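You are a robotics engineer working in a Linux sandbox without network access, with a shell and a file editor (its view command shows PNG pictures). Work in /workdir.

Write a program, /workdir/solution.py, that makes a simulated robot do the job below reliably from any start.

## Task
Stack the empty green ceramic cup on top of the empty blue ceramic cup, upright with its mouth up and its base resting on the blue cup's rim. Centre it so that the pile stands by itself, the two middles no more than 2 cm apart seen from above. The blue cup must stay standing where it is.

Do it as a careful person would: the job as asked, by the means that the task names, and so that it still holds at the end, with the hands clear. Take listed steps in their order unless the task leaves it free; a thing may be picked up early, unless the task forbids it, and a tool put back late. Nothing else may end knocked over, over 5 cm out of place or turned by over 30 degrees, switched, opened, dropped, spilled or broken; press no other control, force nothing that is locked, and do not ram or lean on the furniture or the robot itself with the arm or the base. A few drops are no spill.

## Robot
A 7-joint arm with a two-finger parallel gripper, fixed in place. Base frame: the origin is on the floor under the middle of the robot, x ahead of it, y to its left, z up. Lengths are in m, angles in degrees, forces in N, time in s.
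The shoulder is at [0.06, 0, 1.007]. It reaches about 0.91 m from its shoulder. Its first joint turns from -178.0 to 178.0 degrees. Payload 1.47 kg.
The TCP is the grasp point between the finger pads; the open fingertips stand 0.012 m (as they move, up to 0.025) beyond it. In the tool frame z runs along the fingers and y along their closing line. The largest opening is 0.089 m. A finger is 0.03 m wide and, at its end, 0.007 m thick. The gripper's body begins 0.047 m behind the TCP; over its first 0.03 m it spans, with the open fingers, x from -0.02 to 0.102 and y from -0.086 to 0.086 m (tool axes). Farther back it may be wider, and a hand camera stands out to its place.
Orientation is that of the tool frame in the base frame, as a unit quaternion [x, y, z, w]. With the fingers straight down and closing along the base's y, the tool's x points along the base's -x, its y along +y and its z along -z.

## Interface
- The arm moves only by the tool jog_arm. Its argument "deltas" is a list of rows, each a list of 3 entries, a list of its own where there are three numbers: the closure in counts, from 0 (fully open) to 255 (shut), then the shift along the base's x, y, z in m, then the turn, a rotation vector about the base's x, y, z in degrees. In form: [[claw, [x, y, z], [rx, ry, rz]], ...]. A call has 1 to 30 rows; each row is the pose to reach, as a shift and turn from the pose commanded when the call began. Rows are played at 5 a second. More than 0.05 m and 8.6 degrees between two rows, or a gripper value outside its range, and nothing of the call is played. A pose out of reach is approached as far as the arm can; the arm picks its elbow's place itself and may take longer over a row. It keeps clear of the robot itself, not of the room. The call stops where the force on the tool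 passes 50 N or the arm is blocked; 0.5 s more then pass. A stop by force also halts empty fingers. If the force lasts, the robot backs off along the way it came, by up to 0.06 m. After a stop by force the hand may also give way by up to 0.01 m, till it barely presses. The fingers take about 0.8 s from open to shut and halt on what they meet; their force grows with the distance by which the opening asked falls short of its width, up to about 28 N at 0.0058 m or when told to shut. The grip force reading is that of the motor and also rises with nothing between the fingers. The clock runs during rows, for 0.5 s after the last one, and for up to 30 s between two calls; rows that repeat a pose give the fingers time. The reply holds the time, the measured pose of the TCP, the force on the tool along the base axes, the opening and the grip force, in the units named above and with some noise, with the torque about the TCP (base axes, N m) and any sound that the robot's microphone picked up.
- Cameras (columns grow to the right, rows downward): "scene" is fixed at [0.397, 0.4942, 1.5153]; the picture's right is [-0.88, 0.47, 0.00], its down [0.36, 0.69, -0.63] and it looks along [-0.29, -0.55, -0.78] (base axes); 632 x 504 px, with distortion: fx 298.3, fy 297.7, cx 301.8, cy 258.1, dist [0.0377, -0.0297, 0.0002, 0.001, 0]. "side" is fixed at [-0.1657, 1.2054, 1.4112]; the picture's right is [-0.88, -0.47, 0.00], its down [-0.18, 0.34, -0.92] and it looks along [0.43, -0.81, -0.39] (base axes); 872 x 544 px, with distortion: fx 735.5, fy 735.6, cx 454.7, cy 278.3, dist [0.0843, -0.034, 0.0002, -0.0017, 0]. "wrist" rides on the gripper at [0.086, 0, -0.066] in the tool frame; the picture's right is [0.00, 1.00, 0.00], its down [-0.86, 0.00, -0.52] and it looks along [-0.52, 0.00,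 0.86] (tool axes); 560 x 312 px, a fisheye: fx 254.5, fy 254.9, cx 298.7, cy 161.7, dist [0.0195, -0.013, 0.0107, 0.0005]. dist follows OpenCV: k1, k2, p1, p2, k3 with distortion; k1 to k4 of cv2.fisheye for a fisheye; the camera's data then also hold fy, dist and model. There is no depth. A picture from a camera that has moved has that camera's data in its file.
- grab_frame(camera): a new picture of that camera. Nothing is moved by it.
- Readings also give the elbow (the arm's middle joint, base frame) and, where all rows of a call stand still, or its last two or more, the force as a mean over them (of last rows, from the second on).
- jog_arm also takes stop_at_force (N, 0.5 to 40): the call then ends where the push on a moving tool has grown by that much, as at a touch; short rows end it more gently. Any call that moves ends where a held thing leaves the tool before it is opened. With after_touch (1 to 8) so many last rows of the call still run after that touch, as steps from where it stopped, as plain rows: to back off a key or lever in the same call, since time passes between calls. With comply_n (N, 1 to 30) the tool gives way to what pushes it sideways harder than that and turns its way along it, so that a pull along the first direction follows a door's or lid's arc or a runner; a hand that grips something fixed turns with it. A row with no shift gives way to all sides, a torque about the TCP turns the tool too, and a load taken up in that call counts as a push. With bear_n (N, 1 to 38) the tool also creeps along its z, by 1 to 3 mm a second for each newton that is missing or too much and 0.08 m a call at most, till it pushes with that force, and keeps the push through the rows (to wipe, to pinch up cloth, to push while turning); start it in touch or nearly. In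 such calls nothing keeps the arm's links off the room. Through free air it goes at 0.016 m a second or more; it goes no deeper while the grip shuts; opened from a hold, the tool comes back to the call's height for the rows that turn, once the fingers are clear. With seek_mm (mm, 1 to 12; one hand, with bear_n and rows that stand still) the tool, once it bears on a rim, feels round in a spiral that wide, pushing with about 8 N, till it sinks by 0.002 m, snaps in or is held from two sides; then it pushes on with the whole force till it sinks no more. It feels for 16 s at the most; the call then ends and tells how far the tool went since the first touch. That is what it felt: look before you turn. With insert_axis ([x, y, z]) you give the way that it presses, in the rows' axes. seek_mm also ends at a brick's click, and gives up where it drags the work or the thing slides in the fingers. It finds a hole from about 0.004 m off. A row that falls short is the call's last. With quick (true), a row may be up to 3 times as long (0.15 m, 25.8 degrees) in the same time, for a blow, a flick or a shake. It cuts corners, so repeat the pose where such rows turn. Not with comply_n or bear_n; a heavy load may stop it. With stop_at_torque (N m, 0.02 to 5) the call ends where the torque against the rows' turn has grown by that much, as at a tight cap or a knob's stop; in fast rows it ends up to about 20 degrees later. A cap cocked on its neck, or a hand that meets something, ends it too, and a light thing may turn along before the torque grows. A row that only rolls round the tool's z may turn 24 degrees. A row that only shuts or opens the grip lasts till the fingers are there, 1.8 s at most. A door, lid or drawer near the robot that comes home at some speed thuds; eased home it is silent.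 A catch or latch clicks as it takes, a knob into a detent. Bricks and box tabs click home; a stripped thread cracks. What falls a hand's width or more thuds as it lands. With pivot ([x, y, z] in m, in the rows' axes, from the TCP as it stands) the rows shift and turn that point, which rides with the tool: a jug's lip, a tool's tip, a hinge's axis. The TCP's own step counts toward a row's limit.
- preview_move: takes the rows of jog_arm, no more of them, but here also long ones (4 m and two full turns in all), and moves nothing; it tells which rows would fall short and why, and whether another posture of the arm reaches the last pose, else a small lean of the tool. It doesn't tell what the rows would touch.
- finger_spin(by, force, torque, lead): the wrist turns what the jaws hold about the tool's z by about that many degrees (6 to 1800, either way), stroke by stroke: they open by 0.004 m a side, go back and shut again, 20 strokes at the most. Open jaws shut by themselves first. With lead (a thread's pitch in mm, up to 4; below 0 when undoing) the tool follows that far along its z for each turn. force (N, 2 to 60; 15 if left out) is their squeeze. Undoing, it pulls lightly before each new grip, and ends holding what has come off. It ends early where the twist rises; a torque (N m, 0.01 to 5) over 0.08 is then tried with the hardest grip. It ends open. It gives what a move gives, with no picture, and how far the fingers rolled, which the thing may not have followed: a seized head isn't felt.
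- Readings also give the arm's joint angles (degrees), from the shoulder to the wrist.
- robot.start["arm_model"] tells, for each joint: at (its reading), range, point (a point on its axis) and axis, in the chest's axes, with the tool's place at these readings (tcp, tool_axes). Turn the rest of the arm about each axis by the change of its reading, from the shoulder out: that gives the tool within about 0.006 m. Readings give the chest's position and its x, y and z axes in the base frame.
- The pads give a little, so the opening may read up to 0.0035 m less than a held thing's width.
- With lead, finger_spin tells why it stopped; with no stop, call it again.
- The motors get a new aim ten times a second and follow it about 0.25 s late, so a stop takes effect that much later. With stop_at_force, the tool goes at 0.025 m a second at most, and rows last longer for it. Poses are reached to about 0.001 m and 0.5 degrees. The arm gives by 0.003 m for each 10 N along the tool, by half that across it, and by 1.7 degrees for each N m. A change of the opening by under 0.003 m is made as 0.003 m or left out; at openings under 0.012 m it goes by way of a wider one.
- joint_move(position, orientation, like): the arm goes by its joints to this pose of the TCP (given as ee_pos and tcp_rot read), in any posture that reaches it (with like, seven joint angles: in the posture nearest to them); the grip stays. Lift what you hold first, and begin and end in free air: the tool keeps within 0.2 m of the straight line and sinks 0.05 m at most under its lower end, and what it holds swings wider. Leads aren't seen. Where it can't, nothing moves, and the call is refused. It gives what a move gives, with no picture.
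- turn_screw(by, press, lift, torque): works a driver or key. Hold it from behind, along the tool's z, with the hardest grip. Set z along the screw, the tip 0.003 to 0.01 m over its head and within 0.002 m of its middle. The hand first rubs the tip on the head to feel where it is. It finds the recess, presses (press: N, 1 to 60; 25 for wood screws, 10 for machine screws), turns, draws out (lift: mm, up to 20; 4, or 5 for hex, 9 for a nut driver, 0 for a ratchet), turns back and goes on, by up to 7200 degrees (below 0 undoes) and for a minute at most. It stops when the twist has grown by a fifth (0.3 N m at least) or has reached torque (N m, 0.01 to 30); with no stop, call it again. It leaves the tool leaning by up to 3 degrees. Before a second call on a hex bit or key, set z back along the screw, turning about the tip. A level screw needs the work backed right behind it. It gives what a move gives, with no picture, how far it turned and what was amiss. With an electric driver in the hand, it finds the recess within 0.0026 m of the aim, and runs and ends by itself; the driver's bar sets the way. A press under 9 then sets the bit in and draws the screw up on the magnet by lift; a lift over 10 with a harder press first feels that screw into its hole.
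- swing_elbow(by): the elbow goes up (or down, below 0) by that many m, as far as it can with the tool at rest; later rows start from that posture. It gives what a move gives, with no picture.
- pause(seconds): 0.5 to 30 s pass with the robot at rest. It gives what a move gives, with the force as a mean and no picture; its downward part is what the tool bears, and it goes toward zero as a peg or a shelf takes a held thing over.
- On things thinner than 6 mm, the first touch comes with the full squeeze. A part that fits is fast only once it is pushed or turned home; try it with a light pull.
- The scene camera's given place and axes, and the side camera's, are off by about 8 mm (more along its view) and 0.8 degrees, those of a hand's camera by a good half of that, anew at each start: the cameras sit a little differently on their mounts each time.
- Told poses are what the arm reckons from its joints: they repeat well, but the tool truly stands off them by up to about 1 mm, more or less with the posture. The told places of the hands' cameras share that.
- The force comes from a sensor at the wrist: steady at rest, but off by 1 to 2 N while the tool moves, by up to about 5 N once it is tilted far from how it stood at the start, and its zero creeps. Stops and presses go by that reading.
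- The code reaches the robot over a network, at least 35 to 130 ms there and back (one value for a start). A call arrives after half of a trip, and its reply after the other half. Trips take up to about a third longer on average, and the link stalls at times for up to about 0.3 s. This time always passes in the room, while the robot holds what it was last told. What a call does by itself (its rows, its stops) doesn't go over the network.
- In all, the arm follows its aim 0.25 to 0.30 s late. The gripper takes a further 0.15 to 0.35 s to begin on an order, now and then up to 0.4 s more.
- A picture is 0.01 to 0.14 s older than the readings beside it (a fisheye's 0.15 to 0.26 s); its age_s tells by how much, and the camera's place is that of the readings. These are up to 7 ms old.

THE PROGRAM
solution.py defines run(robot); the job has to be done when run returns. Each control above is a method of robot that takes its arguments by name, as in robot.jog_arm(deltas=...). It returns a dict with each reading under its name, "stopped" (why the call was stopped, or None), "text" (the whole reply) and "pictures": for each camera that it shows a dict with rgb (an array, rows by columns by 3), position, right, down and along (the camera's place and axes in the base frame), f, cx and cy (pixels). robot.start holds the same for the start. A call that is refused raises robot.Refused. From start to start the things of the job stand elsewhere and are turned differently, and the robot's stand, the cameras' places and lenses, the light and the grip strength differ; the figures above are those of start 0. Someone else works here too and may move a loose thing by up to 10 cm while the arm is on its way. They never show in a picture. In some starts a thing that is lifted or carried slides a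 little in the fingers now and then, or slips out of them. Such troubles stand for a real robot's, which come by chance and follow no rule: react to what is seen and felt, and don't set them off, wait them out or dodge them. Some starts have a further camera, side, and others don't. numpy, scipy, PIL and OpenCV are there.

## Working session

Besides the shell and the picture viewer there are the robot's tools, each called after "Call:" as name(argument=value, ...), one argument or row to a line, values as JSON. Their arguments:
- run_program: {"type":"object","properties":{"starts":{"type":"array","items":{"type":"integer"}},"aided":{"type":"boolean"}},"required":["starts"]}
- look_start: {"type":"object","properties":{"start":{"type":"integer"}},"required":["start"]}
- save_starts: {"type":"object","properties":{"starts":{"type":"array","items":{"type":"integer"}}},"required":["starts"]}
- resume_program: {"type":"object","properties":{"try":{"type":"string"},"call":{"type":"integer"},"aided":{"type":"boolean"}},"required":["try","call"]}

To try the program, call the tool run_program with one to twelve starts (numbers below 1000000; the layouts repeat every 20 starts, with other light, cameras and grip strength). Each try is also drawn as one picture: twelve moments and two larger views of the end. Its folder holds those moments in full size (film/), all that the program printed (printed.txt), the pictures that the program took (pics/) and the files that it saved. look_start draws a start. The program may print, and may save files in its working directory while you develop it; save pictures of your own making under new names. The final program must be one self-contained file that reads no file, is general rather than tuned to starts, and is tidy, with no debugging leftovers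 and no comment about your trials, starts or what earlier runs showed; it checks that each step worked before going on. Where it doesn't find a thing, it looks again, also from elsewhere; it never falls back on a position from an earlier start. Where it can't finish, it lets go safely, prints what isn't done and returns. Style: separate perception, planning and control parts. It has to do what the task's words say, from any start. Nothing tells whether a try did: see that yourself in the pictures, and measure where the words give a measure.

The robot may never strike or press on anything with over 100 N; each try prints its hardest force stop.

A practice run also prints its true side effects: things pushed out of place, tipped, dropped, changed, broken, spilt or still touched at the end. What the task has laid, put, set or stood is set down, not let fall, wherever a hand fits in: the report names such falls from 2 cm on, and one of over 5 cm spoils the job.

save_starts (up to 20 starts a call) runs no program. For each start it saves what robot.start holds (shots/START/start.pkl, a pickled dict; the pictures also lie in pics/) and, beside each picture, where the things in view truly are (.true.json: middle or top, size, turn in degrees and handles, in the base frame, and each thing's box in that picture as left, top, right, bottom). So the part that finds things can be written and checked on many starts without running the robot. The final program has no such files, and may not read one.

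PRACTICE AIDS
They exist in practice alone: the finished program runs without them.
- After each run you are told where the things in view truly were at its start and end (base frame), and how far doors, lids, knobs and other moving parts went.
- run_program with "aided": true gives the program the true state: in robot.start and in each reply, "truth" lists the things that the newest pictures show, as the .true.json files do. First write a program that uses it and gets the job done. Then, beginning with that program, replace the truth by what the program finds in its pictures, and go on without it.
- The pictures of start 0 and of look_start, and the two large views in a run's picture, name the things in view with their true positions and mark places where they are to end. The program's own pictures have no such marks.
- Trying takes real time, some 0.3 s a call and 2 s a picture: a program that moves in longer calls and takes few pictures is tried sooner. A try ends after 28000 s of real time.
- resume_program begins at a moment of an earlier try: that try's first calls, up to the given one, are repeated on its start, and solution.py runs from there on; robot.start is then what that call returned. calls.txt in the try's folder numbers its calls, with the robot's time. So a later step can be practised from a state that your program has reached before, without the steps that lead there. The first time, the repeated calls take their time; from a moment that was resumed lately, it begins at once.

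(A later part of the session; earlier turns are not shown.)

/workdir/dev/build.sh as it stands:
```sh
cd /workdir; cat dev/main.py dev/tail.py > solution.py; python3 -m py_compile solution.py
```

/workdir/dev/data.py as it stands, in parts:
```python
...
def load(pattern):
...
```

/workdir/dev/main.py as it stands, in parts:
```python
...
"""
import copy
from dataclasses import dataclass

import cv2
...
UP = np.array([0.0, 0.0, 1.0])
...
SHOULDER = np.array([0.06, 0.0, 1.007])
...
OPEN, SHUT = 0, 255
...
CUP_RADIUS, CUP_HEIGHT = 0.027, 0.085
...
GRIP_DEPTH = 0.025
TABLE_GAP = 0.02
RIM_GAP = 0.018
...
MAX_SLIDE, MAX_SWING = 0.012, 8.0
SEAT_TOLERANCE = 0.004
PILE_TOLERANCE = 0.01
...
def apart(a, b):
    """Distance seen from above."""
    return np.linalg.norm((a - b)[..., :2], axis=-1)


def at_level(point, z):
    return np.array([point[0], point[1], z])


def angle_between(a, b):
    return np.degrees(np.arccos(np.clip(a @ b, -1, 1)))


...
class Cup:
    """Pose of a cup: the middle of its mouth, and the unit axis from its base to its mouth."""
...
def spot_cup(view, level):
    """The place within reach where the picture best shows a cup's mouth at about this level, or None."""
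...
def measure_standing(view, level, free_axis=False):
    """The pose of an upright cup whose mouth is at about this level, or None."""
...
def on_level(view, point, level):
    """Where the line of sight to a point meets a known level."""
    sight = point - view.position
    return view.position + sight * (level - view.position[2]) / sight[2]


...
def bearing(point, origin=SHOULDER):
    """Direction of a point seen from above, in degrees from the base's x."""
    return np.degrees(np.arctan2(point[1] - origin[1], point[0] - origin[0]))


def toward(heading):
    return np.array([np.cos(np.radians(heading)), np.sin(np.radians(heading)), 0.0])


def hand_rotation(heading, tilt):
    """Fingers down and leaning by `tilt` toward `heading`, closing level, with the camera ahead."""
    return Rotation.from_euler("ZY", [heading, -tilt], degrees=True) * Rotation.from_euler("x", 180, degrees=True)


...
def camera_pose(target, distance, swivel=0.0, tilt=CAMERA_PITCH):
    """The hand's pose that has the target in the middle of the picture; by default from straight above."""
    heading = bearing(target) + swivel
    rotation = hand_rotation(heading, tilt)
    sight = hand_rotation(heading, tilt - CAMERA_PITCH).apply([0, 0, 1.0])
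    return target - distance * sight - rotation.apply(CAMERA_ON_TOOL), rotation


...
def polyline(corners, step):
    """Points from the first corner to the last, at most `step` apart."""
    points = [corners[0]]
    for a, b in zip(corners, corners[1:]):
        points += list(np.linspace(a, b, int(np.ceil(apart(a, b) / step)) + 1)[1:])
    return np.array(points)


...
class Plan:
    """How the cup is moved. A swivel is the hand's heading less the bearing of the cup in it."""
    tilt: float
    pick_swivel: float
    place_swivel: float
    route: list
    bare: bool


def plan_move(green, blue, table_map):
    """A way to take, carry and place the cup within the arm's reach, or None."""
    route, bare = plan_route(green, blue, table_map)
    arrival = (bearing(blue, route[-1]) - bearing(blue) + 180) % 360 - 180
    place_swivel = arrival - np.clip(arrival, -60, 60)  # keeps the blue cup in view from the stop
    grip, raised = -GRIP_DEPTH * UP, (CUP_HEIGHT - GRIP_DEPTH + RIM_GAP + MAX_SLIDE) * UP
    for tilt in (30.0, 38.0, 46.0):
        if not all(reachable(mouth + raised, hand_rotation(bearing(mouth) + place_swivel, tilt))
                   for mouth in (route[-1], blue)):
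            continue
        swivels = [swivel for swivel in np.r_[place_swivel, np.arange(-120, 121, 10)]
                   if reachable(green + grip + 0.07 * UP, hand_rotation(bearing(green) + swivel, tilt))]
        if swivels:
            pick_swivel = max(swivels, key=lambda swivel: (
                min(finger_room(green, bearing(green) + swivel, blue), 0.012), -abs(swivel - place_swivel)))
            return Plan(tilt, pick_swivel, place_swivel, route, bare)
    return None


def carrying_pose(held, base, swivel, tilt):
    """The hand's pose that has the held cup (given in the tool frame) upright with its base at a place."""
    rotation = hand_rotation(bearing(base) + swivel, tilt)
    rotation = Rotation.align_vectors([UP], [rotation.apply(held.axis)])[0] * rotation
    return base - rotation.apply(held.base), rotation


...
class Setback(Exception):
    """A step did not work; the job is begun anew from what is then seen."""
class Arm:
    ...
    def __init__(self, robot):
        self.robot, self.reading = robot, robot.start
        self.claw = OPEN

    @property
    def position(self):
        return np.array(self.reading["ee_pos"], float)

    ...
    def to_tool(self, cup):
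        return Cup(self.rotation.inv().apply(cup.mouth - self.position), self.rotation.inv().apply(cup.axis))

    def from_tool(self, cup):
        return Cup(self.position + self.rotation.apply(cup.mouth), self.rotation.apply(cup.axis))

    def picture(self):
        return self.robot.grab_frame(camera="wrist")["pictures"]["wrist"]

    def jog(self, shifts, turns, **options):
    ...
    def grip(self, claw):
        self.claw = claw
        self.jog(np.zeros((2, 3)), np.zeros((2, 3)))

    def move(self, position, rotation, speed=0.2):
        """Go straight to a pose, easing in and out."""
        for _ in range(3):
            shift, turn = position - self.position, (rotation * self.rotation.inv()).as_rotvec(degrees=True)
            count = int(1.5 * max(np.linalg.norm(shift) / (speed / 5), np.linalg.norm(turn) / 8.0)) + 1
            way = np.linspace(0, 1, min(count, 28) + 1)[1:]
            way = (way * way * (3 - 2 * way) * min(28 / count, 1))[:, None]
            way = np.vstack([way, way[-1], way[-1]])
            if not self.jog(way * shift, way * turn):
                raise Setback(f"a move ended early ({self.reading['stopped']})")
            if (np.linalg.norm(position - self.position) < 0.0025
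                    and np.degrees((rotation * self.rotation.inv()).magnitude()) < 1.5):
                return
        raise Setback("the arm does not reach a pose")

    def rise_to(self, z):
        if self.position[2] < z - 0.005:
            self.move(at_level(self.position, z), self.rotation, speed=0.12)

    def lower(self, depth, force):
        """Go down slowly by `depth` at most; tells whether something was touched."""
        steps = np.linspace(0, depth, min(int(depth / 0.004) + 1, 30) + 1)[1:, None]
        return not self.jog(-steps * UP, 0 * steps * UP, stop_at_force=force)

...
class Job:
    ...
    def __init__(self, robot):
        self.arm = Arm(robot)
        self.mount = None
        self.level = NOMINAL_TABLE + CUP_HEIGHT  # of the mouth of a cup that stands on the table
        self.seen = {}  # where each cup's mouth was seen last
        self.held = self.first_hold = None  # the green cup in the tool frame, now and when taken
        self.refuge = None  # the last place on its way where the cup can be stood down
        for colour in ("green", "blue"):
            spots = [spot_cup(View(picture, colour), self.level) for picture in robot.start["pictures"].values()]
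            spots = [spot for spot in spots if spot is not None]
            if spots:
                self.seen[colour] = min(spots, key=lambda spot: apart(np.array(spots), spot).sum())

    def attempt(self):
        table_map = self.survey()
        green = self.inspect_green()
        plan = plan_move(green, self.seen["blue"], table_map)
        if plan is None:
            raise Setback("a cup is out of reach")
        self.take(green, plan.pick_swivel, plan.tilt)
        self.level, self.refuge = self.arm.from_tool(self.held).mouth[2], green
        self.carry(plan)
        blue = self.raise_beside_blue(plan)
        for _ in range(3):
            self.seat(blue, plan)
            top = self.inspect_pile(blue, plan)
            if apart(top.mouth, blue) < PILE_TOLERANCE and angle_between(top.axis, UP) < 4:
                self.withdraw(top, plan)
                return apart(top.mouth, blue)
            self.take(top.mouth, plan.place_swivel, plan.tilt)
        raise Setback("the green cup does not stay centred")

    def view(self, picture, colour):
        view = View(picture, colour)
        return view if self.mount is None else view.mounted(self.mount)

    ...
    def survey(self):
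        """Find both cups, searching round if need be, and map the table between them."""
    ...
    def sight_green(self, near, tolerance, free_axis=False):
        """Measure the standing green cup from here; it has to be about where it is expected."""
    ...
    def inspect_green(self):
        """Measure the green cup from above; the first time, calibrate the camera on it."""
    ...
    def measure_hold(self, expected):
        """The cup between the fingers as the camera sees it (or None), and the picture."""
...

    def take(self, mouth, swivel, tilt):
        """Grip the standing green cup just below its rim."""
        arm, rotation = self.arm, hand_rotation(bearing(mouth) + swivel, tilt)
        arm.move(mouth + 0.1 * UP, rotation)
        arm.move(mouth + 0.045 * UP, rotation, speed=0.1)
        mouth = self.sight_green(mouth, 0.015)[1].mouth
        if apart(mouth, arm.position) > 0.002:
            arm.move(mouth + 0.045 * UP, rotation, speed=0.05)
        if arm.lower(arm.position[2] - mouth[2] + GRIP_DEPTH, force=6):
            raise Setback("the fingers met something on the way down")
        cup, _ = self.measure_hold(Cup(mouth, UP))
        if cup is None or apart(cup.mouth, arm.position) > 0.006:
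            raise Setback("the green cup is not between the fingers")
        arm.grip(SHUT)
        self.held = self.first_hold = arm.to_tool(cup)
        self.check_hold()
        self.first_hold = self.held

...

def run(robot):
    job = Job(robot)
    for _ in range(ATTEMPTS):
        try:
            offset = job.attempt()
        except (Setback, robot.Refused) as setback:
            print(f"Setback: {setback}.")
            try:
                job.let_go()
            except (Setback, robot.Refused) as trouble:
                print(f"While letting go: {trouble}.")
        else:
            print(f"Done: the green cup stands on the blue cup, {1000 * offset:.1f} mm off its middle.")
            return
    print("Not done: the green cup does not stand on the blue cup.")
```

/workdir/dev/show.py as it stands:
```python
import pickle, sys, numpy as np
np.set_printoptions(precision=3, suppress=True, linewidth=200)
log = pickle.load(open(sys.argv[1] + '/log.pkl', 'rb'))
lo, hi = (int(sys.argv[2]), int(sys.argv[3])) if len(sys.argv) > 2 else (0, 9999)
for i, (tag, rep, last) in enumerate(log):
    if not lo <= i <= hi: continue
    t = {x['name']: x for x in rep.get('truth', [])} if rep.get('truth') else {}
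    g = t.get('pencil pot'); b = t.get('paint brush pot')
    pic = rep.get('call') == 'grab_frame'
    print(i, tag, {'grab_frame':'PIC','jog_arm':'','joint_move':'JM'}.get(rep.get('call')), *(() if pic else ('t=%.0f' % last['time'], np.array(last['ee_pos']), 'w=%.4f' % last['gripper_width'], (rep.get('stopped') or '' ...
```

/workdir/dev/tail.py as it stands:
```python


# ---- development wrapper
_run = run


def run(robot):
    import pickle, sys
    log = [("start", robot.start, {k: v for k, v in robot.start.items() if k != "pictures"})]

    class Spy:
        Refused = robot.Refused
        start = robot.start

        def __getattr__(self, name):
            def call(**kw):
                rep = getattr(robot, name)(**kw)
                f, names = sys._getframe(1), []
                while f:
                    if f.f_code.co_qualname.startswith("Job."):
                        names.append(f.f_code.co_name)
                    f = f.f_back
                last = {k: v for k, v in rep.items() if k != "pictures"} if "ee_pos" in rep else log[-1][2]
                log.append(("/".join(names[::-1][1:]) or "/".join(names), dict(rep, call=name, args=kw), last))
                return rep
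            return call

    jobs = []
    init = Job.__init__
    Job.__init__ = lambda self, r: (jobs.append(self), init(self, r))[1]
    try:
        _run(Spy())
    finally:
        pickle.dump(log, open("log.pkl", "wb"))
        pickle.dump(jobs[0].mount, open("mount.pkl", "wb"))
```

```bash
cd /workdir && cp dev/main.py dev/main_v1.py && python3 - <<'EOF'
import re
s = open('dev/main.py').read()

def sub(old, new):
    global s
    assert s.count(old) == 1, (s.count(old), old)
    s = s.replace(old, new)

# ---- plan: explicit stops and refuges
sub('''    """How the cup is moved. A swivel is the hand's heading less the bearing of the cup in it."""
    tilt: float
    pick_swivel: float
    place_swivel: float
    route: list
    bare: bool
''', '''    """How the cup is moved. A swivel is the hand's heading less the bearing of the cup in it."""
    tilt: float
    pick_swivel: float
    place_swivel: float
    stops: list  # (place, height of the cup's base over the table, swivel), up to beside the blue rim
    refuges: np.ndarray  # places on the way where the cup can be stood down


def plan_stops(route, bare, pick_swivel, place_swivel):
    """Low along a bare route, so that a slip would be a short fall; else high enough to clear a cup."""
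    high = CUP_HEIGHT + RIM_GAP
    places = polyline(route, 0.1)
    swivels = np.linspace(pick_swivel, place_swivel, len(places))
    stops = [(place, TABLE_GAP if bare else high, swivel) for place, swivel in zip(places, swivels)]
    if bare:
        stops.append((places[-1], high, swivels[-1]))
    if swivels[-1] != place_swivel:
        stops.append((places[-1], high, place_swivel))
    return stops
''')
sub('''            return Plan(tilt, pick_swivel, place_swivel, route, bare)
''', '''            return Plan(tilt, pick_swivel, place_swivel, plan_stops(route, bare, pick_swivel, place_swivel),
                        polyline(route if bare else route[:1], 0.005))
''')

# ---- arm: settle
sub('''        self.robot, self.reading = robot, robot.start
        self.claw = OPEN
''', '''        self.robot, self.reading = robot, robot.start
        self.claw = OPEN
        self.camera = self.rotation.inv().apply(robot.start["pictures"]["wrist"]["position"] - self.position)
''')
sub('''    def picture(self):
        return self.robot.grab_frame(camera="wrist")["pictures"]["wrist"]
''', '''    def is_at(self, position, rotation):
        return (np.linalg.norm(position - self.position) < 0.0025
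                and np.degrees((rotation * self.rotation.inv()).magnitude()) < 1.5)

    def settle(self):
        self.reading = self.robot.pause(seconds=2.0)

    def picture(self):
        """A picture from the wrist, taken with the hand at rest where it was last read."""
        for _ in range(5):
            picture = self.robot.grab_frame(camera="wrist")["pictures"]["wrist"]
            if np.linalg.norm(self.position + self.rotation.apply(self.camera) - picture["position"]) < 0.002:
                return picture
            self.settle()
        raise Setback("the arm does not come to rest")
''')
sub('''            if (np.linalg.norm(position - self.position) < 0.0025
                    and np.degrees((rotation * self.rotation.inv()).magnitude()) < 1.5):
                return
''', '''            if count <= 28 and not self.is_at(position, rotation):
                self.settle()
            if self.is_at(position, rotation):
                return
''')

# ---- job
sub('''        self.held = self.first_hold = None  # the green cup in the tool frame, now and when taken
        self.refuge = None  # the last place on its way where the cup can be stood down
''', '''        self.held = None  # the green cup in the tool frame
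        self.plan = None
''')
a = s.index('    def attempt(self):'); b = s.index('    def view(self, picture, colour):')
s = s[:a] + '''    def attempt(self):
        """Do the job from whatever is seen; gives how far the two middles end apart."""
        table_map = self.survey()
        green = self.inspect_green()
        self.plan = plan_move(green, self.seen["blue"], table_map)
        if self.plan is None:
            raise Setback("a cup is out of reach")
        self.take(green, self.plan.pick_swivel)
        self.level = self.arm.from_tool(self.held).mouth[2]
        blue = self.measure_blue(self.carry())
        for _ in range(3):
            self.seat(blue)
            top = self.inspect_pile(blue)
            if apart(top.mouth, blue) < PILE_TOLERANCE and angle_between(top.axis, UP) < 4:
                self.withdraw()
                return apart(top.mouth, blue)
            self.take(top.mouth, self.plan.place_swivel)
        raise Setback("the green cup does not stay centred")

''' + s[b:]
a = s.index('    def take(self, mouth, swivel, tilt):'); b = s.index('def run(robot):')
s = s[:a] + '''    def take(self, mouth, swivel):
        """Grip the standing green cup just below its rim."""
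        arm, rotation = self.arm, hand_rotation(bearing(mouth) + swivel, self.plan.tilt)
        arm.move(mouth + 0.1 * UP, rotation)
        arm.move(mouth + 0.045 * UP, rotation, speed=0.1)
        mouth = self.sight_green(mouth, 0.015)[1].mouth
        if apart(mouth, arm.position) > 0.002:
            arm.move(mouth + 0.045 * UP, rotation, speed=0.05)
        if arm.lower(arm.position[2] - mouth[2] + GRIP_DEPTH, force=6):
            raise Setback("the fingers met something on the way down")
        cup, _ = self.measure_hold(Cup(mouth, UP))
        if cup is None or apart(cup.mouth, arm.position) > 0.006:
            raise Setback("the green cup is not between the fingers")
        self.held = arm.to_tool(cup)
        arm.grip(SHUT)
        self.check_hold()

    def check_hold(self):
        """Make sure that the cup is in the fingers and note how it sits there; gives the picture."""
        if abs(self.arm.width - 2 * CUP_RADIUS) > 0.006:
            raise Setback("the green cup is not in the fingers")
        cup, picture = self.measure_hold(self.arm.from_tool(self.held))
        if cup is None:
            raise Setback("the green cup sits in the fingers in an unknown way")
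        self.held = self.arm.to_tool(cup)
        return picture

    def bring(self, place, height, swivel):
        """Bring the held cup upright to a height over a place on the table; gives the picture from there."""
        base = at_level(place, self.level - CUP_HEIGHT + height)
        self.arm.move(*carrying_pose(self.held, base, swivel, self.plan.tilt), speed=0.12)
        return self.check_hold()

    def carry(self):
        """Carry the cup to beside the blue rim, making up for small slides; gives the picture from there."""
        taken = self.held
        for stop in self.plan.stops:
            picture = self.bring(*stop)
            if (np.linalg.norm(self.held.mouth - taken.mouth) > MAX_SLIDE
                    or angle_between(self.held.axis, taken.axis) > MAX_SWING):
                raise Setback("the green cup has slid too far in the fingers")
            blue = spot_cup(self.view(picture, "blue"), self.level)
            if blue is not None and apart(blue, self.seen["blue"]) > 0.03:
                self.seen["blue"] = blue
                raise Setback("the blue cup has moved")
        return picture

    def measure_blue(self, picture):
        """The middle of the blue cup's rim, from close by."""
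        for _ in range(2):
            view = self.view(picture, "blue")
            cup = measure_standing(view, self.level)
            if cup is not None and apart(cup.mouth, self.seen["blue"]) < 0.03:
                self.seen["blue"] = on_level(view, cup.mouth, self.level)
                return self.seen["blue"]
            picture = self.arm.picture()
        raise Setback("the blue cup is not seen standing where it was")

    def seat(self, blue):
        """Lower the held cup onto the rim, and let go only once it is felt and seen to rest there."""
        for _ in range(5):
            cup = self.arm.from_tool(self.held)
            missing = blue[2] + RIM_GAP - cup.base[2]
            if missing > RIM_GAP / 2:
                self.arm.rise_to(self.arm.position[2] + missing)
            self.bring(blue, CUP_HEIGHT + RIM_GAP, self.plan.place_swivel)
            cup = self.arm.from_tool(self.held)
            if apart(cup.base, blue) > SEAT_TOLERANCE / 2 or angle_between(cup.axis, UP) > 2.5:
                continue
            touched = self.arm.lower(max(cup.base[2] - blue[2], 0) + 0.008, force=3)
            self.check_hold()
            base = self.arm.from_tool(self.held).base
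            if touched and apart(base, blue) < SEAT_TOLERANCE and abs(base[2] - blue[2]) < SEAT_TOLERANCE:
                self.release()
                return
        raise Setback("the green cup does not come to rest on the rim")

    def release(self):
        """Open the fingers and take them up off the cup."""
        self.arm.grip(OPEN)
        self.arm.rise_to(self.arm.position[2] + 0.07)

    def inspect_pile(self, blue):
        """The pose of the green cup, which has to stand one cup's height above the table."""
        mouth = blue + CUP_HEIGHT * UP
        for distance in (0.17, 0.2):
            self.arm.move(*camera_pose(mouth, distance, self.plan.place_swivel, self.plan.tilt))
            cup = measure_standing(self.view(self.arm.picture(), "green"), mouth[2], free_axis=True)
            if cup is not None and apart(cup.mouth, mouth) < 0.03 and abs(cup.mouth[2] - mouth[2]) < 0.015:
                return cup
        raise Setback("the green cup is not seen on top of the blue one")

    def withdraw(self):
        """Take the hand well away from the pile."""
        away = 0.05 * UP + 0.08 * toward(bearing(SHOULDER, self.arm.position))
        with suppress(Setback):
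            self.arm.move(self.arm.position + away, self.arm.rotation)

    def let_go(self):
        """After a setback: stand the cup on the table if it is still held, and clear the hand."""
        arm = self.arm
        if arm.claw == SHUT:
            arm.grip(SHUT)
            if arm.width > 0.003:
                self.stand_down()
            else:
                arm.rise_to(self.level + 0.05)
            self.release()
        arm.rise_to(self.level + 0.1)

    def stand_down(self):
        """Level the held cup over the nearest free place and lower it until something bears it."""
        arm, table = self.arm, self.level - CUP_HEIGHT
        place = self.plan.refuges[apart(self.plan.refuges, arm.position).argmin()]
        with suppress(Setback):
            if apart(place, arm.position) > 0.02:
                arm.rise_to(self.level + CUP_HEIGHT + GRIP_DEPTH)
                arm.move(at_level(place, arm.position[2]), arm.rotation, speed=0.12)
            cup = arm.from_tool(self.held)
            if angle_between(cup.axis, UP) > 2.5:
                rotation = Rotation.align_vectors([UP], [cup.axis])[0] * arm.rotation
                base = at_level(place, max(cup.base[2], table + 0.01))
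                arm.move(base - rotation.apply(self.held.base), rotation, speed=0.1)
        for _ in range(3):
            arm.lower(max(arm.from_tool(self.held).base[2] - table, 0) + 0.008, force=3)
            if arm.from_tool(self.held).base[2] - table < SEAT_TOLERANCE:
                break


''' + s[b:]
sub('import copy\n', 'import copy\nfrom contextlib import suppress\n')
open('dev/main.py', 'w').write(s)

t = open('dev/tail.py').read()
t = t.replace('pickle.dump(jobs[0].mount, open("mount.pkl", "wb"))', 'pickle.dump(dict(mount=jobs[0].mount, plan=jobs[0].plan and vars(jobs[0].plan), level=jobs[0].level), open("mount.pkl", "wb"))')
open('dev/tail.py', 'w').write(t)
EOF
sh dev/build.sh; python3 -m pyflakes dev/main.py 2>&1 | head
```

```text
python3.13: No module named pyflakes
```

Call:
run_program(
  starts=[2,3,15,16,18,12],
  aided=true,
)

```text
start 2: the program ran to its end; ended at 57 s after 36 calls; force stops 0; side effects: none; picture: runs/008_start2/film.png
truly, at the start (base frame, m): pencil pot middle [0.328, 0.58, 0.802], turned -132.0 degrees; paint brush pot middle [0.433, 0.279, 0.802], turned -136.0 degrees; press-out ring middle [0.585, 0.458, 0.775], turned -45.0 degrees
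truly, at the end (base frame, m): pencil pot middle [0.433, 0.279, 0.887], turned -164.0 degrees; paint brush pot middle [0.433, 0.279, 0.802], turned -136.0 degrees; press-out ring middle [0.585, 0.458, 0.775], turned -45.0 degrees
truly, parts that move: board clip turns from 0 (shut) to 28 (open) degrees: -0 at the start, -0 to -0 on the way, -0 at the end
Done: the green cup stands on the blue cup, 0.5 mm off its middle.

start 3: the program ran to its end; ended at 49 s after 32 calls; force stops 0; side effects: none; picture: runs/008_start3/film.png
truly, at the start (base frame, m): pencil pot middle [0.523, 0.365, 0.802], turned -46.0 degrees; paint brush pot middle [0.535, 0.183, 0.802], turned 38.0 degrees
truly, at the end (base frame, m): pencil pot middle [0.534, 0.183, 0.887], turned -63.0 degrees; paint brush pot middle [0.535, 0.183, 0.802], turned 38.0 degrees
Done: the green cup stands on the blue cup, 0.3 mm off its middle.

start 15: the program ran to its end; ended at 57 s after 40 calls; force stops 0; side effects: none; picture: runs/008_start15/film.png
truly, at the start (base frame, m): pencil pot middle [0.318, 0.573, 0.802], turned -145.0 degrees; paint brush pot middle [0.698, 0.179, 0.802], turned -38.0 degrees; press-out ring middle [0.621, 0.494, 0.775], turned -45.0 degrees
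truly, at the end (base frame, m): pencil pot middle [0.698, 0.18, 0.887], turned 168.0 degrees; paint brush pot middle [0.698, 0.179, 0.802], turned -38.0 degrees; backing card middle [0.82, 0.347, 0.761], turned -41.0 degrees; press screw middle [1.008, 0.195, 1.0], turned to 0.0 degrees (shut 0.0, open 1800.0); press-out ring middle [0.621, 0.494, 0.775], turned -45.0 degrees
truly, parts that move: board clip turns from 0 (shut) to 28 (open) degrees: -0 at the start, -0 to -0 on the way, -0 at the end; press platen slides from 0 (shut) to 14 (open) mm: -0 at the start, -0 to -0 on the way, -0 at the end; press yoke slides from 0 (shut) to 60 (open) mm: 0 at the start, 0 to 0 on the way, 0 at the end; press screw turns from 0 (shut) to 1800 (open) degrees: 0 at the start, 0 to 0 on the way, 0 at the end
Done: the green cup stands on the blue cup, 0.3 mm off its middle.

start 16: the program ran to its end; ended at 57 s after 38 calls; force stops 0; side effects: none; picture: runs/008_start16/film.png
truly, at the start (base frame, m): pencil pot middle [0.3, 0.522, 0.802], turned 123.0 degrees; paint brush pot middle [0.627, 0.161, 0.802], turned -41.0 degrees
truly, at the end (base frame, m): pencil pot middle [0.627, 0.161, 0.887], turned 74.0 degrees; paint brush pot middle [0.627, 0.161, 0.802], turned -41.0 degrees; press-out ring middle [0.585, 0.458, 0.775], turned -45.0 degrees; backing card middle [0.785, 0.311, 0.761], turned -41.0 degrees
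truly, parts that move: board clip turns from 0 (shut) to 28 (open) degrees: -0 at the start, -0 to -0 on the way, -0 at the end; press screw turns from 0 (shut) to 1800 (open) degrees: 0 at the start, 0 to 0 on the way, 0 at the end; press yoke slides from 0 (shut) to 60 (open) mm: 0 at the start, 0 to 0 on the way, 0 at the end; press platen slides from 0 (shut) to 14 (open) mm: -0 at the start, -0 to -0 on the way, -0 at the end
Done: the green cup stands on the blue cup, 0.5 mm off its middle.

start 18: the program ran to its end; ended at 51 s after 34 calls; force stops 0; side effects: none; picture: runs/008_start18/film.png
truly, at the start (base frame, m): pencil pot middle [0.31, 0.542, 0.802], turned -178.0 degrees; paint brush pot middle [0.445, 0.386, 0.802], turned 0.0 degrees; press-out ring middle [0.585, 0.529, 0.775], turned -45.0 degrees
truly, at the end (base frame, m): pencil pot middle [0.446, 0.387, 0.887], turned 164.0 degrees; paint brush pot middle [0.445, 0.386, 0.802], turned 0.0 degrees; press-out ring middle [0.585, 0.529, 0.775], turned -45.0 degrees
truly, parts that move: board clip turns from 0 (shut) to 28 (open) degrees: -0 at the start, -0 to -0 on the way, -0 at the end
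Done: the green cup stands on the blue cup, 0.2 mm off its middle.

start 12: the program ran to its end; ended at 50 s after 32 calls; force stops 0; side effects: none; picture: runs/008_start12/film.png
truly, at the start (base frame, m): pencil pot middle [0.354, 0.513, 0.802], turned -64.0 degrees; paint brush pot middle [0.413, 0.249, 0.802], turned 51.0 degrees; press-out ring middle [0.585, 0.458, 0.775], turned -45.0 degrees
truly, at the end (base frame, m): pencil pot middle [0.413, 0.25, 0.887], turned -89.0 degrees; paint brush pot middle [0.413, 0.249, 0.802], turned 51.0 degrees
truly, parts that move: board clip turns from 0 (shut) to 28 (open) degrees: -0 at the start, -0 to -0 on the way, -0 at the end
Done: the green cup stands on the blue cup, 0.4 mm off its middle.
```

```bash
cd /workdir && python3 - <<'EOF'
t = open('dev/tail.py').read()
t = t.replace('''    jobs = []
''', '''    fits = []
    g = globals()
    _fit = g["fit_cup"]

    def spy_fit(view, cup, free_axis=False):
        out = _fit(view, cup, free_axis)
        fits.append((len(log) - 1, view.colour, out[0].mouth, out[0].axis, out[1]))
        return out
    g["fit_cup"] = spy_fit
    jobs = []
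''').replace('level=jobs[0].level)', 'level=jobs[0].level, fits=fits)')
open('dev/tail.py', 'w').write(t)
EOF
cat > dev/stat.py <<'EOF'
import pickle, glob, sys, numpy as np
np.set_printoptions(precision=1, suppress=True, linewidth=200)
for d in sorted(glob.glob(sys.argv[1]), key=lambda x:(x.split('_')[0],int(x.split('start')[-1]))):
    log=pickle.load(open(d+'/log.pkl','rb')); m=pickle.load(open(d+'/mount.pkl','rb')); p=m['plan']
    s=d[5:].ljust(14)
    if p: s+=' tilt%d sw%4d/%4d low=%d stops=%d lvl=%.4f'%(p['tilt'],p['pick_swivel'],p['place_swivel'],p['stops'][0][1]<0.05,len(p['stops']),m['level'])
    best={}
    for i,c,mouth,axis,sup in m.get('fits',[]):
        if (i,c) not in best or sup>best[i,c][2]: best[i,c]=(mouth,axis,sup)
    cat={}
    for (i,c),(mouth,axis,sup) in best.items():
        tag=log[i][0]; th={t['name']:t for t in log[i][1].get('truth') or []}
        t=th.get('pencil pot' if c=='green' else 'paint brush pot')
        k='blue' if c=='blue' else 'held' if 'measure_hold' in tag else 'pile' if 'pile' in tag else 'stand'
        err=1000*np.linalg.norm((mouth-0.0425*axis-t['centre'])[:2]) if t and not tag.startswith('inspect_green') else 0
        cat.setdefault(k,[]).append((sup,err))
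    for k,v in cat.items():
        v=np.array(v); s+=' | %s %.2f %.1f'%(k,v[:,0].min(),v[:,1].max())
    s+=' pauses=%d'%sum(r.get('call')=='pause' for _,r,_ in log)
    print(s)
EOF
mv dev/stat.py dev/report.py; sh dev/build.sh; python3 dev/report.py 'runs/008*'
```

```text
008_start2     tilt30 sw -47/ -47 low=1 stops=5 lvl=0.8464 pauses=0
008_start3     tilt30 sw -47/ -47 low=1 stops=3 lvl=0.8462 pauses=0
008_start12    tilt30 sw -51/ -51 low=0 stops=3 lvl=0.8489 pauses=0
008_start15    tilt30 sw  -2/  -2 low=1 stops=7 lvl=0.8465 pauses=0
008_start16    tilt30 sw  -2/  -2 low=0 stops=6 lvl=0.8506 pauses=0
008_start18    tilt30 sw -34/ -34 low=1 stops=4 lvl=0.8458 pauses=0
```

Call:
run_program(
  starts=[21,24,25,27,29,30,31,33,34,37,38,48],
  aided=true,
)

```text
start 21: the program ran to its end; ended at 52 s after 34 calls; force stops 0; side effects: none; picture: runs/009_start21/film.png
truly, at the start (base frame, m): pencil pot middle [0.35, 0.465, 0.802], turned -3.0 degrees; paint brush pot middle [0.587, 0.32, 0.802], turned 2.0 degrees
truly, at the end (base frame, m): pencil pot middle [0.587, 0.32, 0.887], turned -29.0 degrees; paint brush pot middle [0.587, 0.32, 0.802], turned 2.0 degrees; press-out ring middle [0.621, 0.494, 0.775], turned -45.0 degrees
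truly, parts that move: board clip turns from 0 (shut) to 28 (open) degrees: -0 at the start, -0 to -0 on the way, -0 at the end; press yoke slides from 0 (shut) to 60 (open) mm: 0 at the start, 0 to 0 on the way, 0 at the end
Done: the green cup stands on the blue cup, 0.8 mm off its middle.

start 24: the program ran to its end; ended at 98 s after 65 calls; force stops 0; side effects: none; picture: runs/009_start24/film.png
truly, at the start (base frame, m): pencil pot middle [0.387, 0.543, 0.802], turned 86.0 degrees; paint brush pot middle [0.739, 0.261, 0.802], turned 84.0 degrees
truly, at the end (base frame, m): pencil pot middle [0.738, 0.261, 0.887], turned 86.0 degrees; paint brush pot middle [0.739, 0.261, 0.802], turned 84.0 degrees; backing card middle [0.82, 0.347, 0.761], turned -41.0 degrees; press screw middle [1.008, 0.195, 1.0], turned to 0.0 degrees (shut 0.0, open 1800.0); press-out ring middle [0.621, 0.494, 0.775], turned -45.0 degrees; press yoke middle [1.018, 0.205, 0.87], slid to 0.0 (shut 0.0, open 0.06); press platen middle [1.018, 0.205, 0.844], slid to -0.0 (shut 0.0, open 0.014); glue jar lid middle [0.855, 0.524, 0.817], turned -35.0 degrees
truly, parts that move: board clip turns from 0 (shut) to 28 (open) degrees: -0 at the start, -0 to -0 on the way, -0 at the end; press platen slides from 0 (shut) to 14 (open) mm: -0 at the start, -0 to -0 on the way, -0 at the end; press yoke slides from 0 (shut) to 60 (open) mm: 0 at the start, 0 to 0 on the way, 0 at the end; press screw turns from 0 (shut) to 1800 (open) degrees: 0 at the start, 0 to 0 on the way, 0 at the end; hot-melt stick slides from 0 (shut) to 64 (open) mm: 0 at the start, 0 to 0 on the way, 0 at the end; glue gun trigger turns from 0 (shut) to 16 (open) degrees: -0 at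 the start, -0 to -0 on the way, -0 at the end; glue gun switch slides from 0 (shut) to 7 (open) mm: 0 at the start, 0 to 0 on the way, 0 at the end
Setback: the green cup has slid too far in the fingers.
Done: the green cup stands on the blue cup, 0.5 mm off its middle.

start 25: the program ran to its end; ended at 49 s after 34 calls; force stops 0; side effects: none; picture: runs/009_start25/film.png
truly, at the start (base frame, m): pencil pot middle [0.515, 0.34, 0.802], turned 114.0 degrees; paint brush pot middle [0.655, 0.178, 0.802], turned -167.0 degrees
truly, at the end (base frame, m): pencil pot middle [0.656, 0.179, 0.887], turned 94.0 degrees; paint brush pot middle [0.655, 0.178, 0.802], turned -167.0 degrees
truly, parts that move: press screw turns from 0 (shut) to 1800 (open) degrees: 0 at the start, 0 to 0 on the way, 0 at the end; press yoke slides from 0 (shut) to 60 (open) mm: 0 at the start, 0 to 0 on the way, 0 at the end; press platen slides from 0 (shut) to 14 (open) mm: -0 at the start, -0 to -0 on the way, -0 at the end
Done: the green cup stands on the blue cup, 0.8 mm off its middle.

start 27: the program ran to its end; ended at 58 s after 40 calls; force stops 0; side effects: none; picture: runs/009_start27/film.png
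truly, at the start (base frame, m): pencil pot middle [0.175, 0.484, 0.802], turned -10.0 degrees; paint brush pot middle [0.631, 0.315, 0.802], turned 167.0 degrees
truly, at the end (base frame, m): pencil pot middle [0.632, 0.315, 0.887], turned -59.0 degrees; paint brush pot middle [0.631, 0.315, 0.802], turned 167.0 degrees; press-out ring middle [0.585, 0.458, 0.775], turned -45.0 degrees; backing card middle [0.785, 0.311, 0.761], turned -41.0 degrees; glue jar lid middle [0.82, 0.488, 0.817], turned -35.0 degrees
truly, parts that move: board clip turns from 0 (shut) to 28 (open) degrees: -0 at the start, -0 to -0 on the way, -0 at the end; press screw turns from 0 (shut) to 1800 (open) degrees: 0 at the start, 0 to 0 on the way, 0 at the end; press yoke slides from 0 (shut) to 60 (open) mm: 0 at the start, 0 to 0 on the way, 0 at the end; press platen slides from 0 (shut) to 14 (open) mm: -0 at the start, -0 to -0 on the way, -0 at the end; glue gun trigger turns from 0 (shut) to 16 (open) degrees: -0 at the start, -0 to -0 on the way, -0 at the end
Done: the green cup stands on the blue cup, 1.2 mm off its middle.

start 29: the program ran to its end; ended at 110 s after 74 calls; force stops 0; side effects: none; picture: runs/009_start29/film.png
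truly, at the start (base frame, m): pencil pot middle [0.394, 0.343, 0.802], turned -68.0 degrees; paint brush pot middle [0.647, 0.093, 0.802], turned 115.0 degrees
truly, at the end (base frame, m): pencil pot middle [0.647, 0.092, 0.887], turned -94.0 degrees; paint brush pot middle [0.647, 0.093, 0.802], turned 115.0 degrees
truly, parts that move: press platen slides from 0 (shut) to 14 (open) mm: -0 at the start, -0 to -0 on the way, -0 at the end; press yoke slides from 0 (shut) to 60 (open) mm: 0 at the start, 0 to 0 on the way, 0 at the end; press screw turns from 0 (shut) to 1800 (open) degrees: 0 at the start, 0 to 0 on the way, 0 at the end
Setback: the green cup is not seen standing where it was.
Setback: the green cup has slid too far in the fingers.
Done: the green cup stands on the blue cup, 0.4 mm off its middle.

start 30: the program ran to its end; ended at 62 s after 42 calls; force stops 0; side effects: none; picture: runs/009_start30/film.png
truly, at the start (base frame, m): pencil pot middle [0.32, 0.507, 0.802], turned -44.0 degrees; paint brush pot middle [0.765, 0.104, 0.802], turned -165.0 degrees
truly, at the end (base frame, m): pencil pot middle [0.765, 0.104, 0.887], turned -99.0 degrees; paint brush pot middle [0.765, 0.104, 0.802], turned -165.0 degrees; press screw middle [1.043, 0.16, 1.0], turned to 0.0 degrees (shut 0.0, open 1800.0); backing card middle [0.855, 0.311, 0.761], turned -41.0 degrees
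truly, parts that move: board clip turns from 0 (shut) to 28 (open) degrees: -0 at the start, -0 to -0 on the way, -0 at the end; press platen slides from 0 (shut) to 14 (open) mm: -0 at the start, -0 to -0 on the way, -0 at the end; press yoke slides from 0 (shut) to 60 (open) mm: 0 at the start, 0 to 0 on the way, 0 at the end; press screw turns from 0 (shut) to 1800 (open) degrees: 0 at the start, 0 to 0 on the way, 0 at the end
Done: the green cup stands on the blue cup, 0.7 mm off its middle.

start 31: the program ran to its end; ended at 66 s after 45 calls; force stops 0; side effects: none; picture: runs/009_start31/film.png
truly, at the start (base frame, m): pencil pot middle [0.341, 0.407, 0.802], turned 174.0 degrees; paint brush pot middle [0.699, 0.319, 0.802], turned 99.0 degrees
truly, at the end (base frame, m): pencil pot middle [0.699, 0.319, 0.887], turned 159.0 degrees; paint brush pot middle [0.699, 0.319, 0.802], turned 99.0 degrees; press-out ring middle [0.656, 0.458, 0.775], turned -45.0 degrees; backing card middle [0.855, 0.311, 0.761], turned -41.0 degrees; glue jar lid middle [0.891, 0.488, 0.817], turned -35.0 degrees
truly, parts that move: board clip turns from 0 (shut) to 28 (open) degrees: -0 at the start, -0 to -0 on the way, -0 at the end; press yoke slides from 0 (shut) to 60 (open) mm: 0 at the start, 0 to 0 on the way, 0 at the end; press platen slides from 0 (shut) to 14 (open) mm: -0 at the start, -0 to -0 on the way, -0 at the end; glue gun trigger turns from 0 (shut) to 16 (open) degrees: -0 at the start, -0 to -0 on the way, -0 at the end; press screw turns from 0 (shut) to 1800 (open) degrees: 0 at the start, 0 to 0 on the way, 0 at the end
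Setback: the green cup is not seen standing where it was.
Done: the green cup stands on the blue cup, 0.4 mm off its middle.

start 33: the program ran to its end; ended at 49 s after 32 calls; force stops 0; side effects: none; picture: runs/009_start33/film.png
truly, at the start (base frame, m): pencil pot middle [0.322, 0.4, 0.802], turned -65.0 degrees; paint brush pot middle [0.499, 0.21, 0.802], turned -95.0 degrees
truly, at the end (base frame, m): pencil pot middle [0.499, 0.209, 0.887], turned -96.0 degrees; paint brush pot middle [0.499, 0.209, 0.802], turned -95.0 degrees
truly, parts that move: board clip turns from 0 (shut) to 28 (open) degrees: -0 at the start, -0 to -0 on the way, -0 at the end
Done: the green cup stands on the blue cup, 0.8 mm off its middle.

start 34: the program ran to its end; ended at 51 s after 34 calls; force stops 0; side effects: none; picture: runs/009_start34/film.png
truly, at the start (base frame, m): pencil pot middle [0.413, 0.339, 0.802], turned -124.0 degrees; paint brush pot middle [0.662, 0.272, 0.802], turned 27.0 degrees
truly, at the end (base frame, m): pencil pot middle [0.662, 0.271, 0.887], turned -143.0 degrees; paint brush pot middle [0.662, 0.272, 0.802], turned 27.0 degrees; press-out ring middle [0.621, 0.494, 0.775], turned -45.0 degrees; backing card middle [0.82, 0.346, 0.761], turned -41.0 degrees
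truly, parts that move: press screw turns from 0 (shut) to 1800 (open) degrees: 0 at the start, 0 to 0 on the way, 0 at the end; press yoke slides from 0 (shut) to 60 (open) mm: 0 at the start, 0 to 0 on the way, 0 at the end; press platen slides from 0 (shut) to 14 (open) mm: -0 at the start, -0 to -0 on the way, -0 at the end
Done: the green cup stands on the blue cup, 0.2 mm off its middle.

start 37: the program ran to its end; ended at 52 s after 32 calls; force stops 0; side effects: none; picture: runs/009_start37/film.png
truly, at the start (base frame, m): pencil pot middle [0.526, 0.352, 0.802], turned 164.0 degrees; paint brush pot middle [0.433, 0.297, 0.802], turned 67.0 degrees
truly, at the end (base frame, m): pencil pot middle [0.434, 0.298, 0.887], turned 150.0 degrees; paint brush pot middle [0.433, 0.297, 0.802], turned 67.0 degrees; press-out ring middle [0.621, 0.494, 0.775], turned -45.0 degrees
Done: the green cup stands on the blue cup, 0.8 mm off its middle.

start 38: the program ran to its end; ended at 53 s after 34 calls; force stops 0; side effects: none; picture: runs/009_start38/film.png
truly, at the start (base frame, m): pencil pot middle [0.31, 0.542, 0.802], turned -178.0 degrees; paint brush pot middle [0.445, 0.386, 0.802], turned 0.0 degrees; press-out ring middle [0.585, 0.529, 0.775], turned -45.0 degrees
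truly, at the end (base frame, m): pencil pot middle [0.445, 0.386, 0.887], turned 163.0 degrees; paint brush pot middle [0.445, 0.386, 0.802], turned 0.0 degrees; press-out ring middle [0.585, 0.529, 0.775], turned -45.0 degrees
truly, parts that move: board clip turns from 0 (shut) to 28 (open) degrees: -0 at the start, -0 to -0 on the way, -0 at the end
Done: the green cup stands on the blue cup, 0.4 mm off its middle.

start 48: the program ran to its end; ended at 61 s after 43 calls; force stops 0; side effects: none; picture: runs/009_start48/film.png
truly, at the start (base frame, m): pencil pot middle [0.372, 0.427, 0.802], turned -89.0 degrees; paint brush pot middle [0.616, 0.163, 0.802], turned 123.0 degrees
truly, at the end (base frame, m): pencil pot middle [0.615, 0.164, 0.887], turned -118.0 degrees; paint brush pot middle [0.616, 0.163, 0.802], turned 123.0 degrees
truly, parts that move: board clip turns from 0 (shut) to 28 (open) degrees: -0 at the start, -0 to -0 on the way, -0 at the end; press screw turns from 0 (shut) to 1800 (open) degrees: 0 at the start, 0 to 0 on the way, 0 at the end; press yoke slides from 0 (shut) to 60 (open) mm: 0 at the start, 0 to 0 on the way, 0 at the end; press platen slides from 0 (shut) to 14 (open) mm: -0 at the start, -0 to -0 on the way, -0 at the end
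Setback: the green cup has moved.
Done: the green cup stands on the blue cup, 0.6 mm off its middle.
```

```bash
cd /workdir && python3 dev/report.py 'runs/009*'; python3 dev/show.py runs/009_start24 17 40; python3 dev/show.py runs/009_start29 22 50
```

```text
009_start21    tilt30 sw  -1/  -1 low=1 stops=4 lvl=0.8477 | stand 0.67 0.9 | held 0.76 0.9 | blue 0.96 1.0 | pile 0.88 0.9 pauses=0
009_start24    tilt30 sw -40/  -4 low=1 stops=3 lvl=0.8459 | stand 0.87 0.7 | held 0.74 1.1 | blue 0.98 0.9 | pile 0.92 0.4 pauses=0
009_start25    tilt30 sw  -5/  -5 low=1 stops=4 lvl=0.8461 | stand 0.83 1.3 | held 0.74 1.4 | blue 0.99 1.2 | pile 0.94 0.7 pauses=0
009_start27    tilt30 sw   0/   0 low=1 stops=7 lvl=0.8457 | stand 0.85 1.0 | held 0.77 1.1 | blue 0.99 1.2 | pile 0.94 0.5 pauses=0
009_start29    tilt30 sw   0/   0 low=1 stops=4 lvl=0.8484 | stand 0.84 0.6 | held 0.53 1.5 | blue 1.00 1.0 | pile 0.94 0.1 pauses=4
009_start30    tilt30 sw  -3/  -3 low=1 stops=8 lvl=0.8470 | stand 0.80 0.4 | held 0.71 0.7 | blue 0.99 0.7 | pile 0.96 0.9 pauses=0
009_start31    tilt30 sw   0/   0 low=1 stops=5 lvl=0.8476 | stand 0.78 0.8 | held 0.72 0.9 | blue 0.95 0.6 | pile 0.94 0.6 pauses=0
009_start33    tilt30 sw -13/ -13 low=0 stops=3 lvl=0.8484 | stand 0.76 0.8 | held 0.67 1.4 | blue 0.90 1.4 | pile 0.79 0.1 pauses=0
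009_start34    tilt30 sw   0/   0 low=1 stops=4 lvl=0.8458 | stand 0.73 1.1 | held 0.72 1.1 | blue 0.98 0.3 | pile 0.94 1.2 pauses=0
009_start37    tilt30 sw 120/ 111 low=1 stops=3 lvl=0.8484 | stand 0.88 0.7 | held 0.85 0.7 | blue 0.82 0.3 | pile 0.94 0.2 pauses=0
009_start38    tilt30 sw -35/ -35 low=1 stops=4 lvl=0.8461 | stand 0.90 0.4 | held 0.74 0.7 | blue 0.99 0.7 | pile 0.93 0.4 pauses=0
009_start48    tilt30 sw  -3/  -3 low=1 stops=4 lvl=0.8477 | stand 0.57 0.6 | held 0.72 1.7 | blue 0.96 0.7 | pile 0.94 0.8 pauses=0
17 take/check_hold/measure_hold PIC G ([0.388, 0.543, 0.803], 0)
18 carry/bring  t=31 [0.387 0.543 0.84 ] w=0.0527 
19 carry/bring/check_hold/measure_hold PIC G ([0.387, 0.543, 0.822], 0)
20 carry/bring  t=33 [0.458 0.487 0.84 ] w=0.0527 
21 carry/bring/check_hold/measure_hold PIC G ([0.459, 0.487, 0.819], 1)
22 carry/bring  t=36 [0.53  0.43  0.844] w=0.0527 
23 carry/bring/check_hold/measure_hold PIC G ([0.531, 0.43, 0.822], 1)
24 carry/bring  t=38 [0.602 0.374 0.844] w=0.0525 
25 carry/bring/check_hold/measure_hold PIC G ([0.602, 0.373, 0.816], 3)
26 carry/bring  t=40 [0.675 0.319 0.849] w=0.0525 
27 carry/bring/check_hold/measure_hold PIC G ([0.673, 0.317, 0.822], 0)
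28 carry/bring  t=43 [0.676 0.319 0.932] w=0.0525 
29 carry/bring/check_hold/measure_hold PIC G ([0.674, 0.317, 0.902], 2)
30 let_go  t=44 [0.676 0.319 0.932] w=0.0525 
31 stand_down  t=50 [0.676 0.319 0.842] w=0.0525 stopped in row 25: the force o
32 stand_down  t=51 [0.675 0.319 0.841] w=0.0525 stopped in row 3: the force on
33 stand_down  t=52 [0.676 0.319 0.841] w=0.0525 stopped in row 2: the force on
34 release  t=54 [0.676 0.319 0.841] w=0.0888 
35 release  t=56 [0.676 0.319 0.911] w=0.0888 
36 let_go  t=57 [0.675 0.319 0.946] w=0.0888 
37 survey/look_over  t=59 [0.675 0.318 1.006] w=0.0888 
38 survey/look_over JM t=61 [0.516 0.365 1.175] w=0.0888 
39 survey/look_over PIC G ([0.674, 0.318, 0.802], 0)
40 survey/look_over JM t=64 [0.606 0.245 1.177] w=0.0888 
22 take/sight_green PIC G ([0.408, 0.266, 0.802], 0)
23 take  t=40 [0.408 0.266 0.824] w=0.0888 
24 take/measure_hold PIC G ([0.408, 0.266, 0.802], 0)
25 take  t=42 [0.408 0.266 0.824] w=0.0533 
26 take/check_hold/measure_hold PIC G ([0.408, 0.266, 0.803], 0)
27 carry/bring  t=44 [0.408 0.265 0.843] w=0.0533 
28 carry/bring/check_hold/measure_hold PIC G ([0.408, 0.266, 0.822], 0)
29 carry/bring  t=47 [0.464 0.225 0.842] w=0.0533 
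30 carry/bring/check_hold/measure_hold PIC G ([0.466, 0.222, 0.823], 1)
31 carry/bring/check_hold/measure_hold None t=50 [0.453 0.235 0.833] w=0.0533 
32 carry/bring/check_hold/measure_hold PIC G ([0.477, 0.21, 0.835], 2)
33 carry/bring/check_hold/measure_hold None t=52 [0.462 0.229 0.838] w=0.0528 
34 carry/bring/check_hold/measure_hold PIC G ([0.469, 0.22, 0.84], 5)
35 carry/bring/check_hold/measure_hold None t=55 [0.464 0.224 0.843] w=0.0528 
36 carry/bring/check_hold/measure_hold PIC G ([0.466, 0.224, 0.834], 4)
37 carry/bring/check_hold/measure_hold PIC G ([0.466, 0.224, 0.834], 4)
38 let_go  t=57 [0.464 0.224 0.843] w=0.0528 
39 stand_down  t=58 [0.462 0.224 0.844] w=0.0528 
40 stand_down  t=61 [0.462 0.224 0.812] w=0.0528 stopped in row 11: the force o
41 release  t=63 [0.461 0.224 0.812] w=0.0888 
42 release  t=65 [0.461 0.224 0.882] w=0.0888 
43 let_go  t=67 [0.461 0.224 0.948] w=0.0888 
44 survey/look_over  t=68 [0.461 0.224 1.008] w=0.0888 
45 survey/look_over JM t=70 [0.469 0.156 1.178] w=0.0888 
46 survey/look_over PIC G ([0.463, 0.225, 0.802], 0)
47 inspect_green  t=73 [0.43  0.206 0.948] w=0.0888 
48 inspect_green/sight_green PIC G ([0.463, 0.225, 0.802], 0)
49 take  t=75 [0.463 0.225 0.947] w=0.0888 
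50 take  t=77 [0.463 0.224 0.892] w=0.0888 
```

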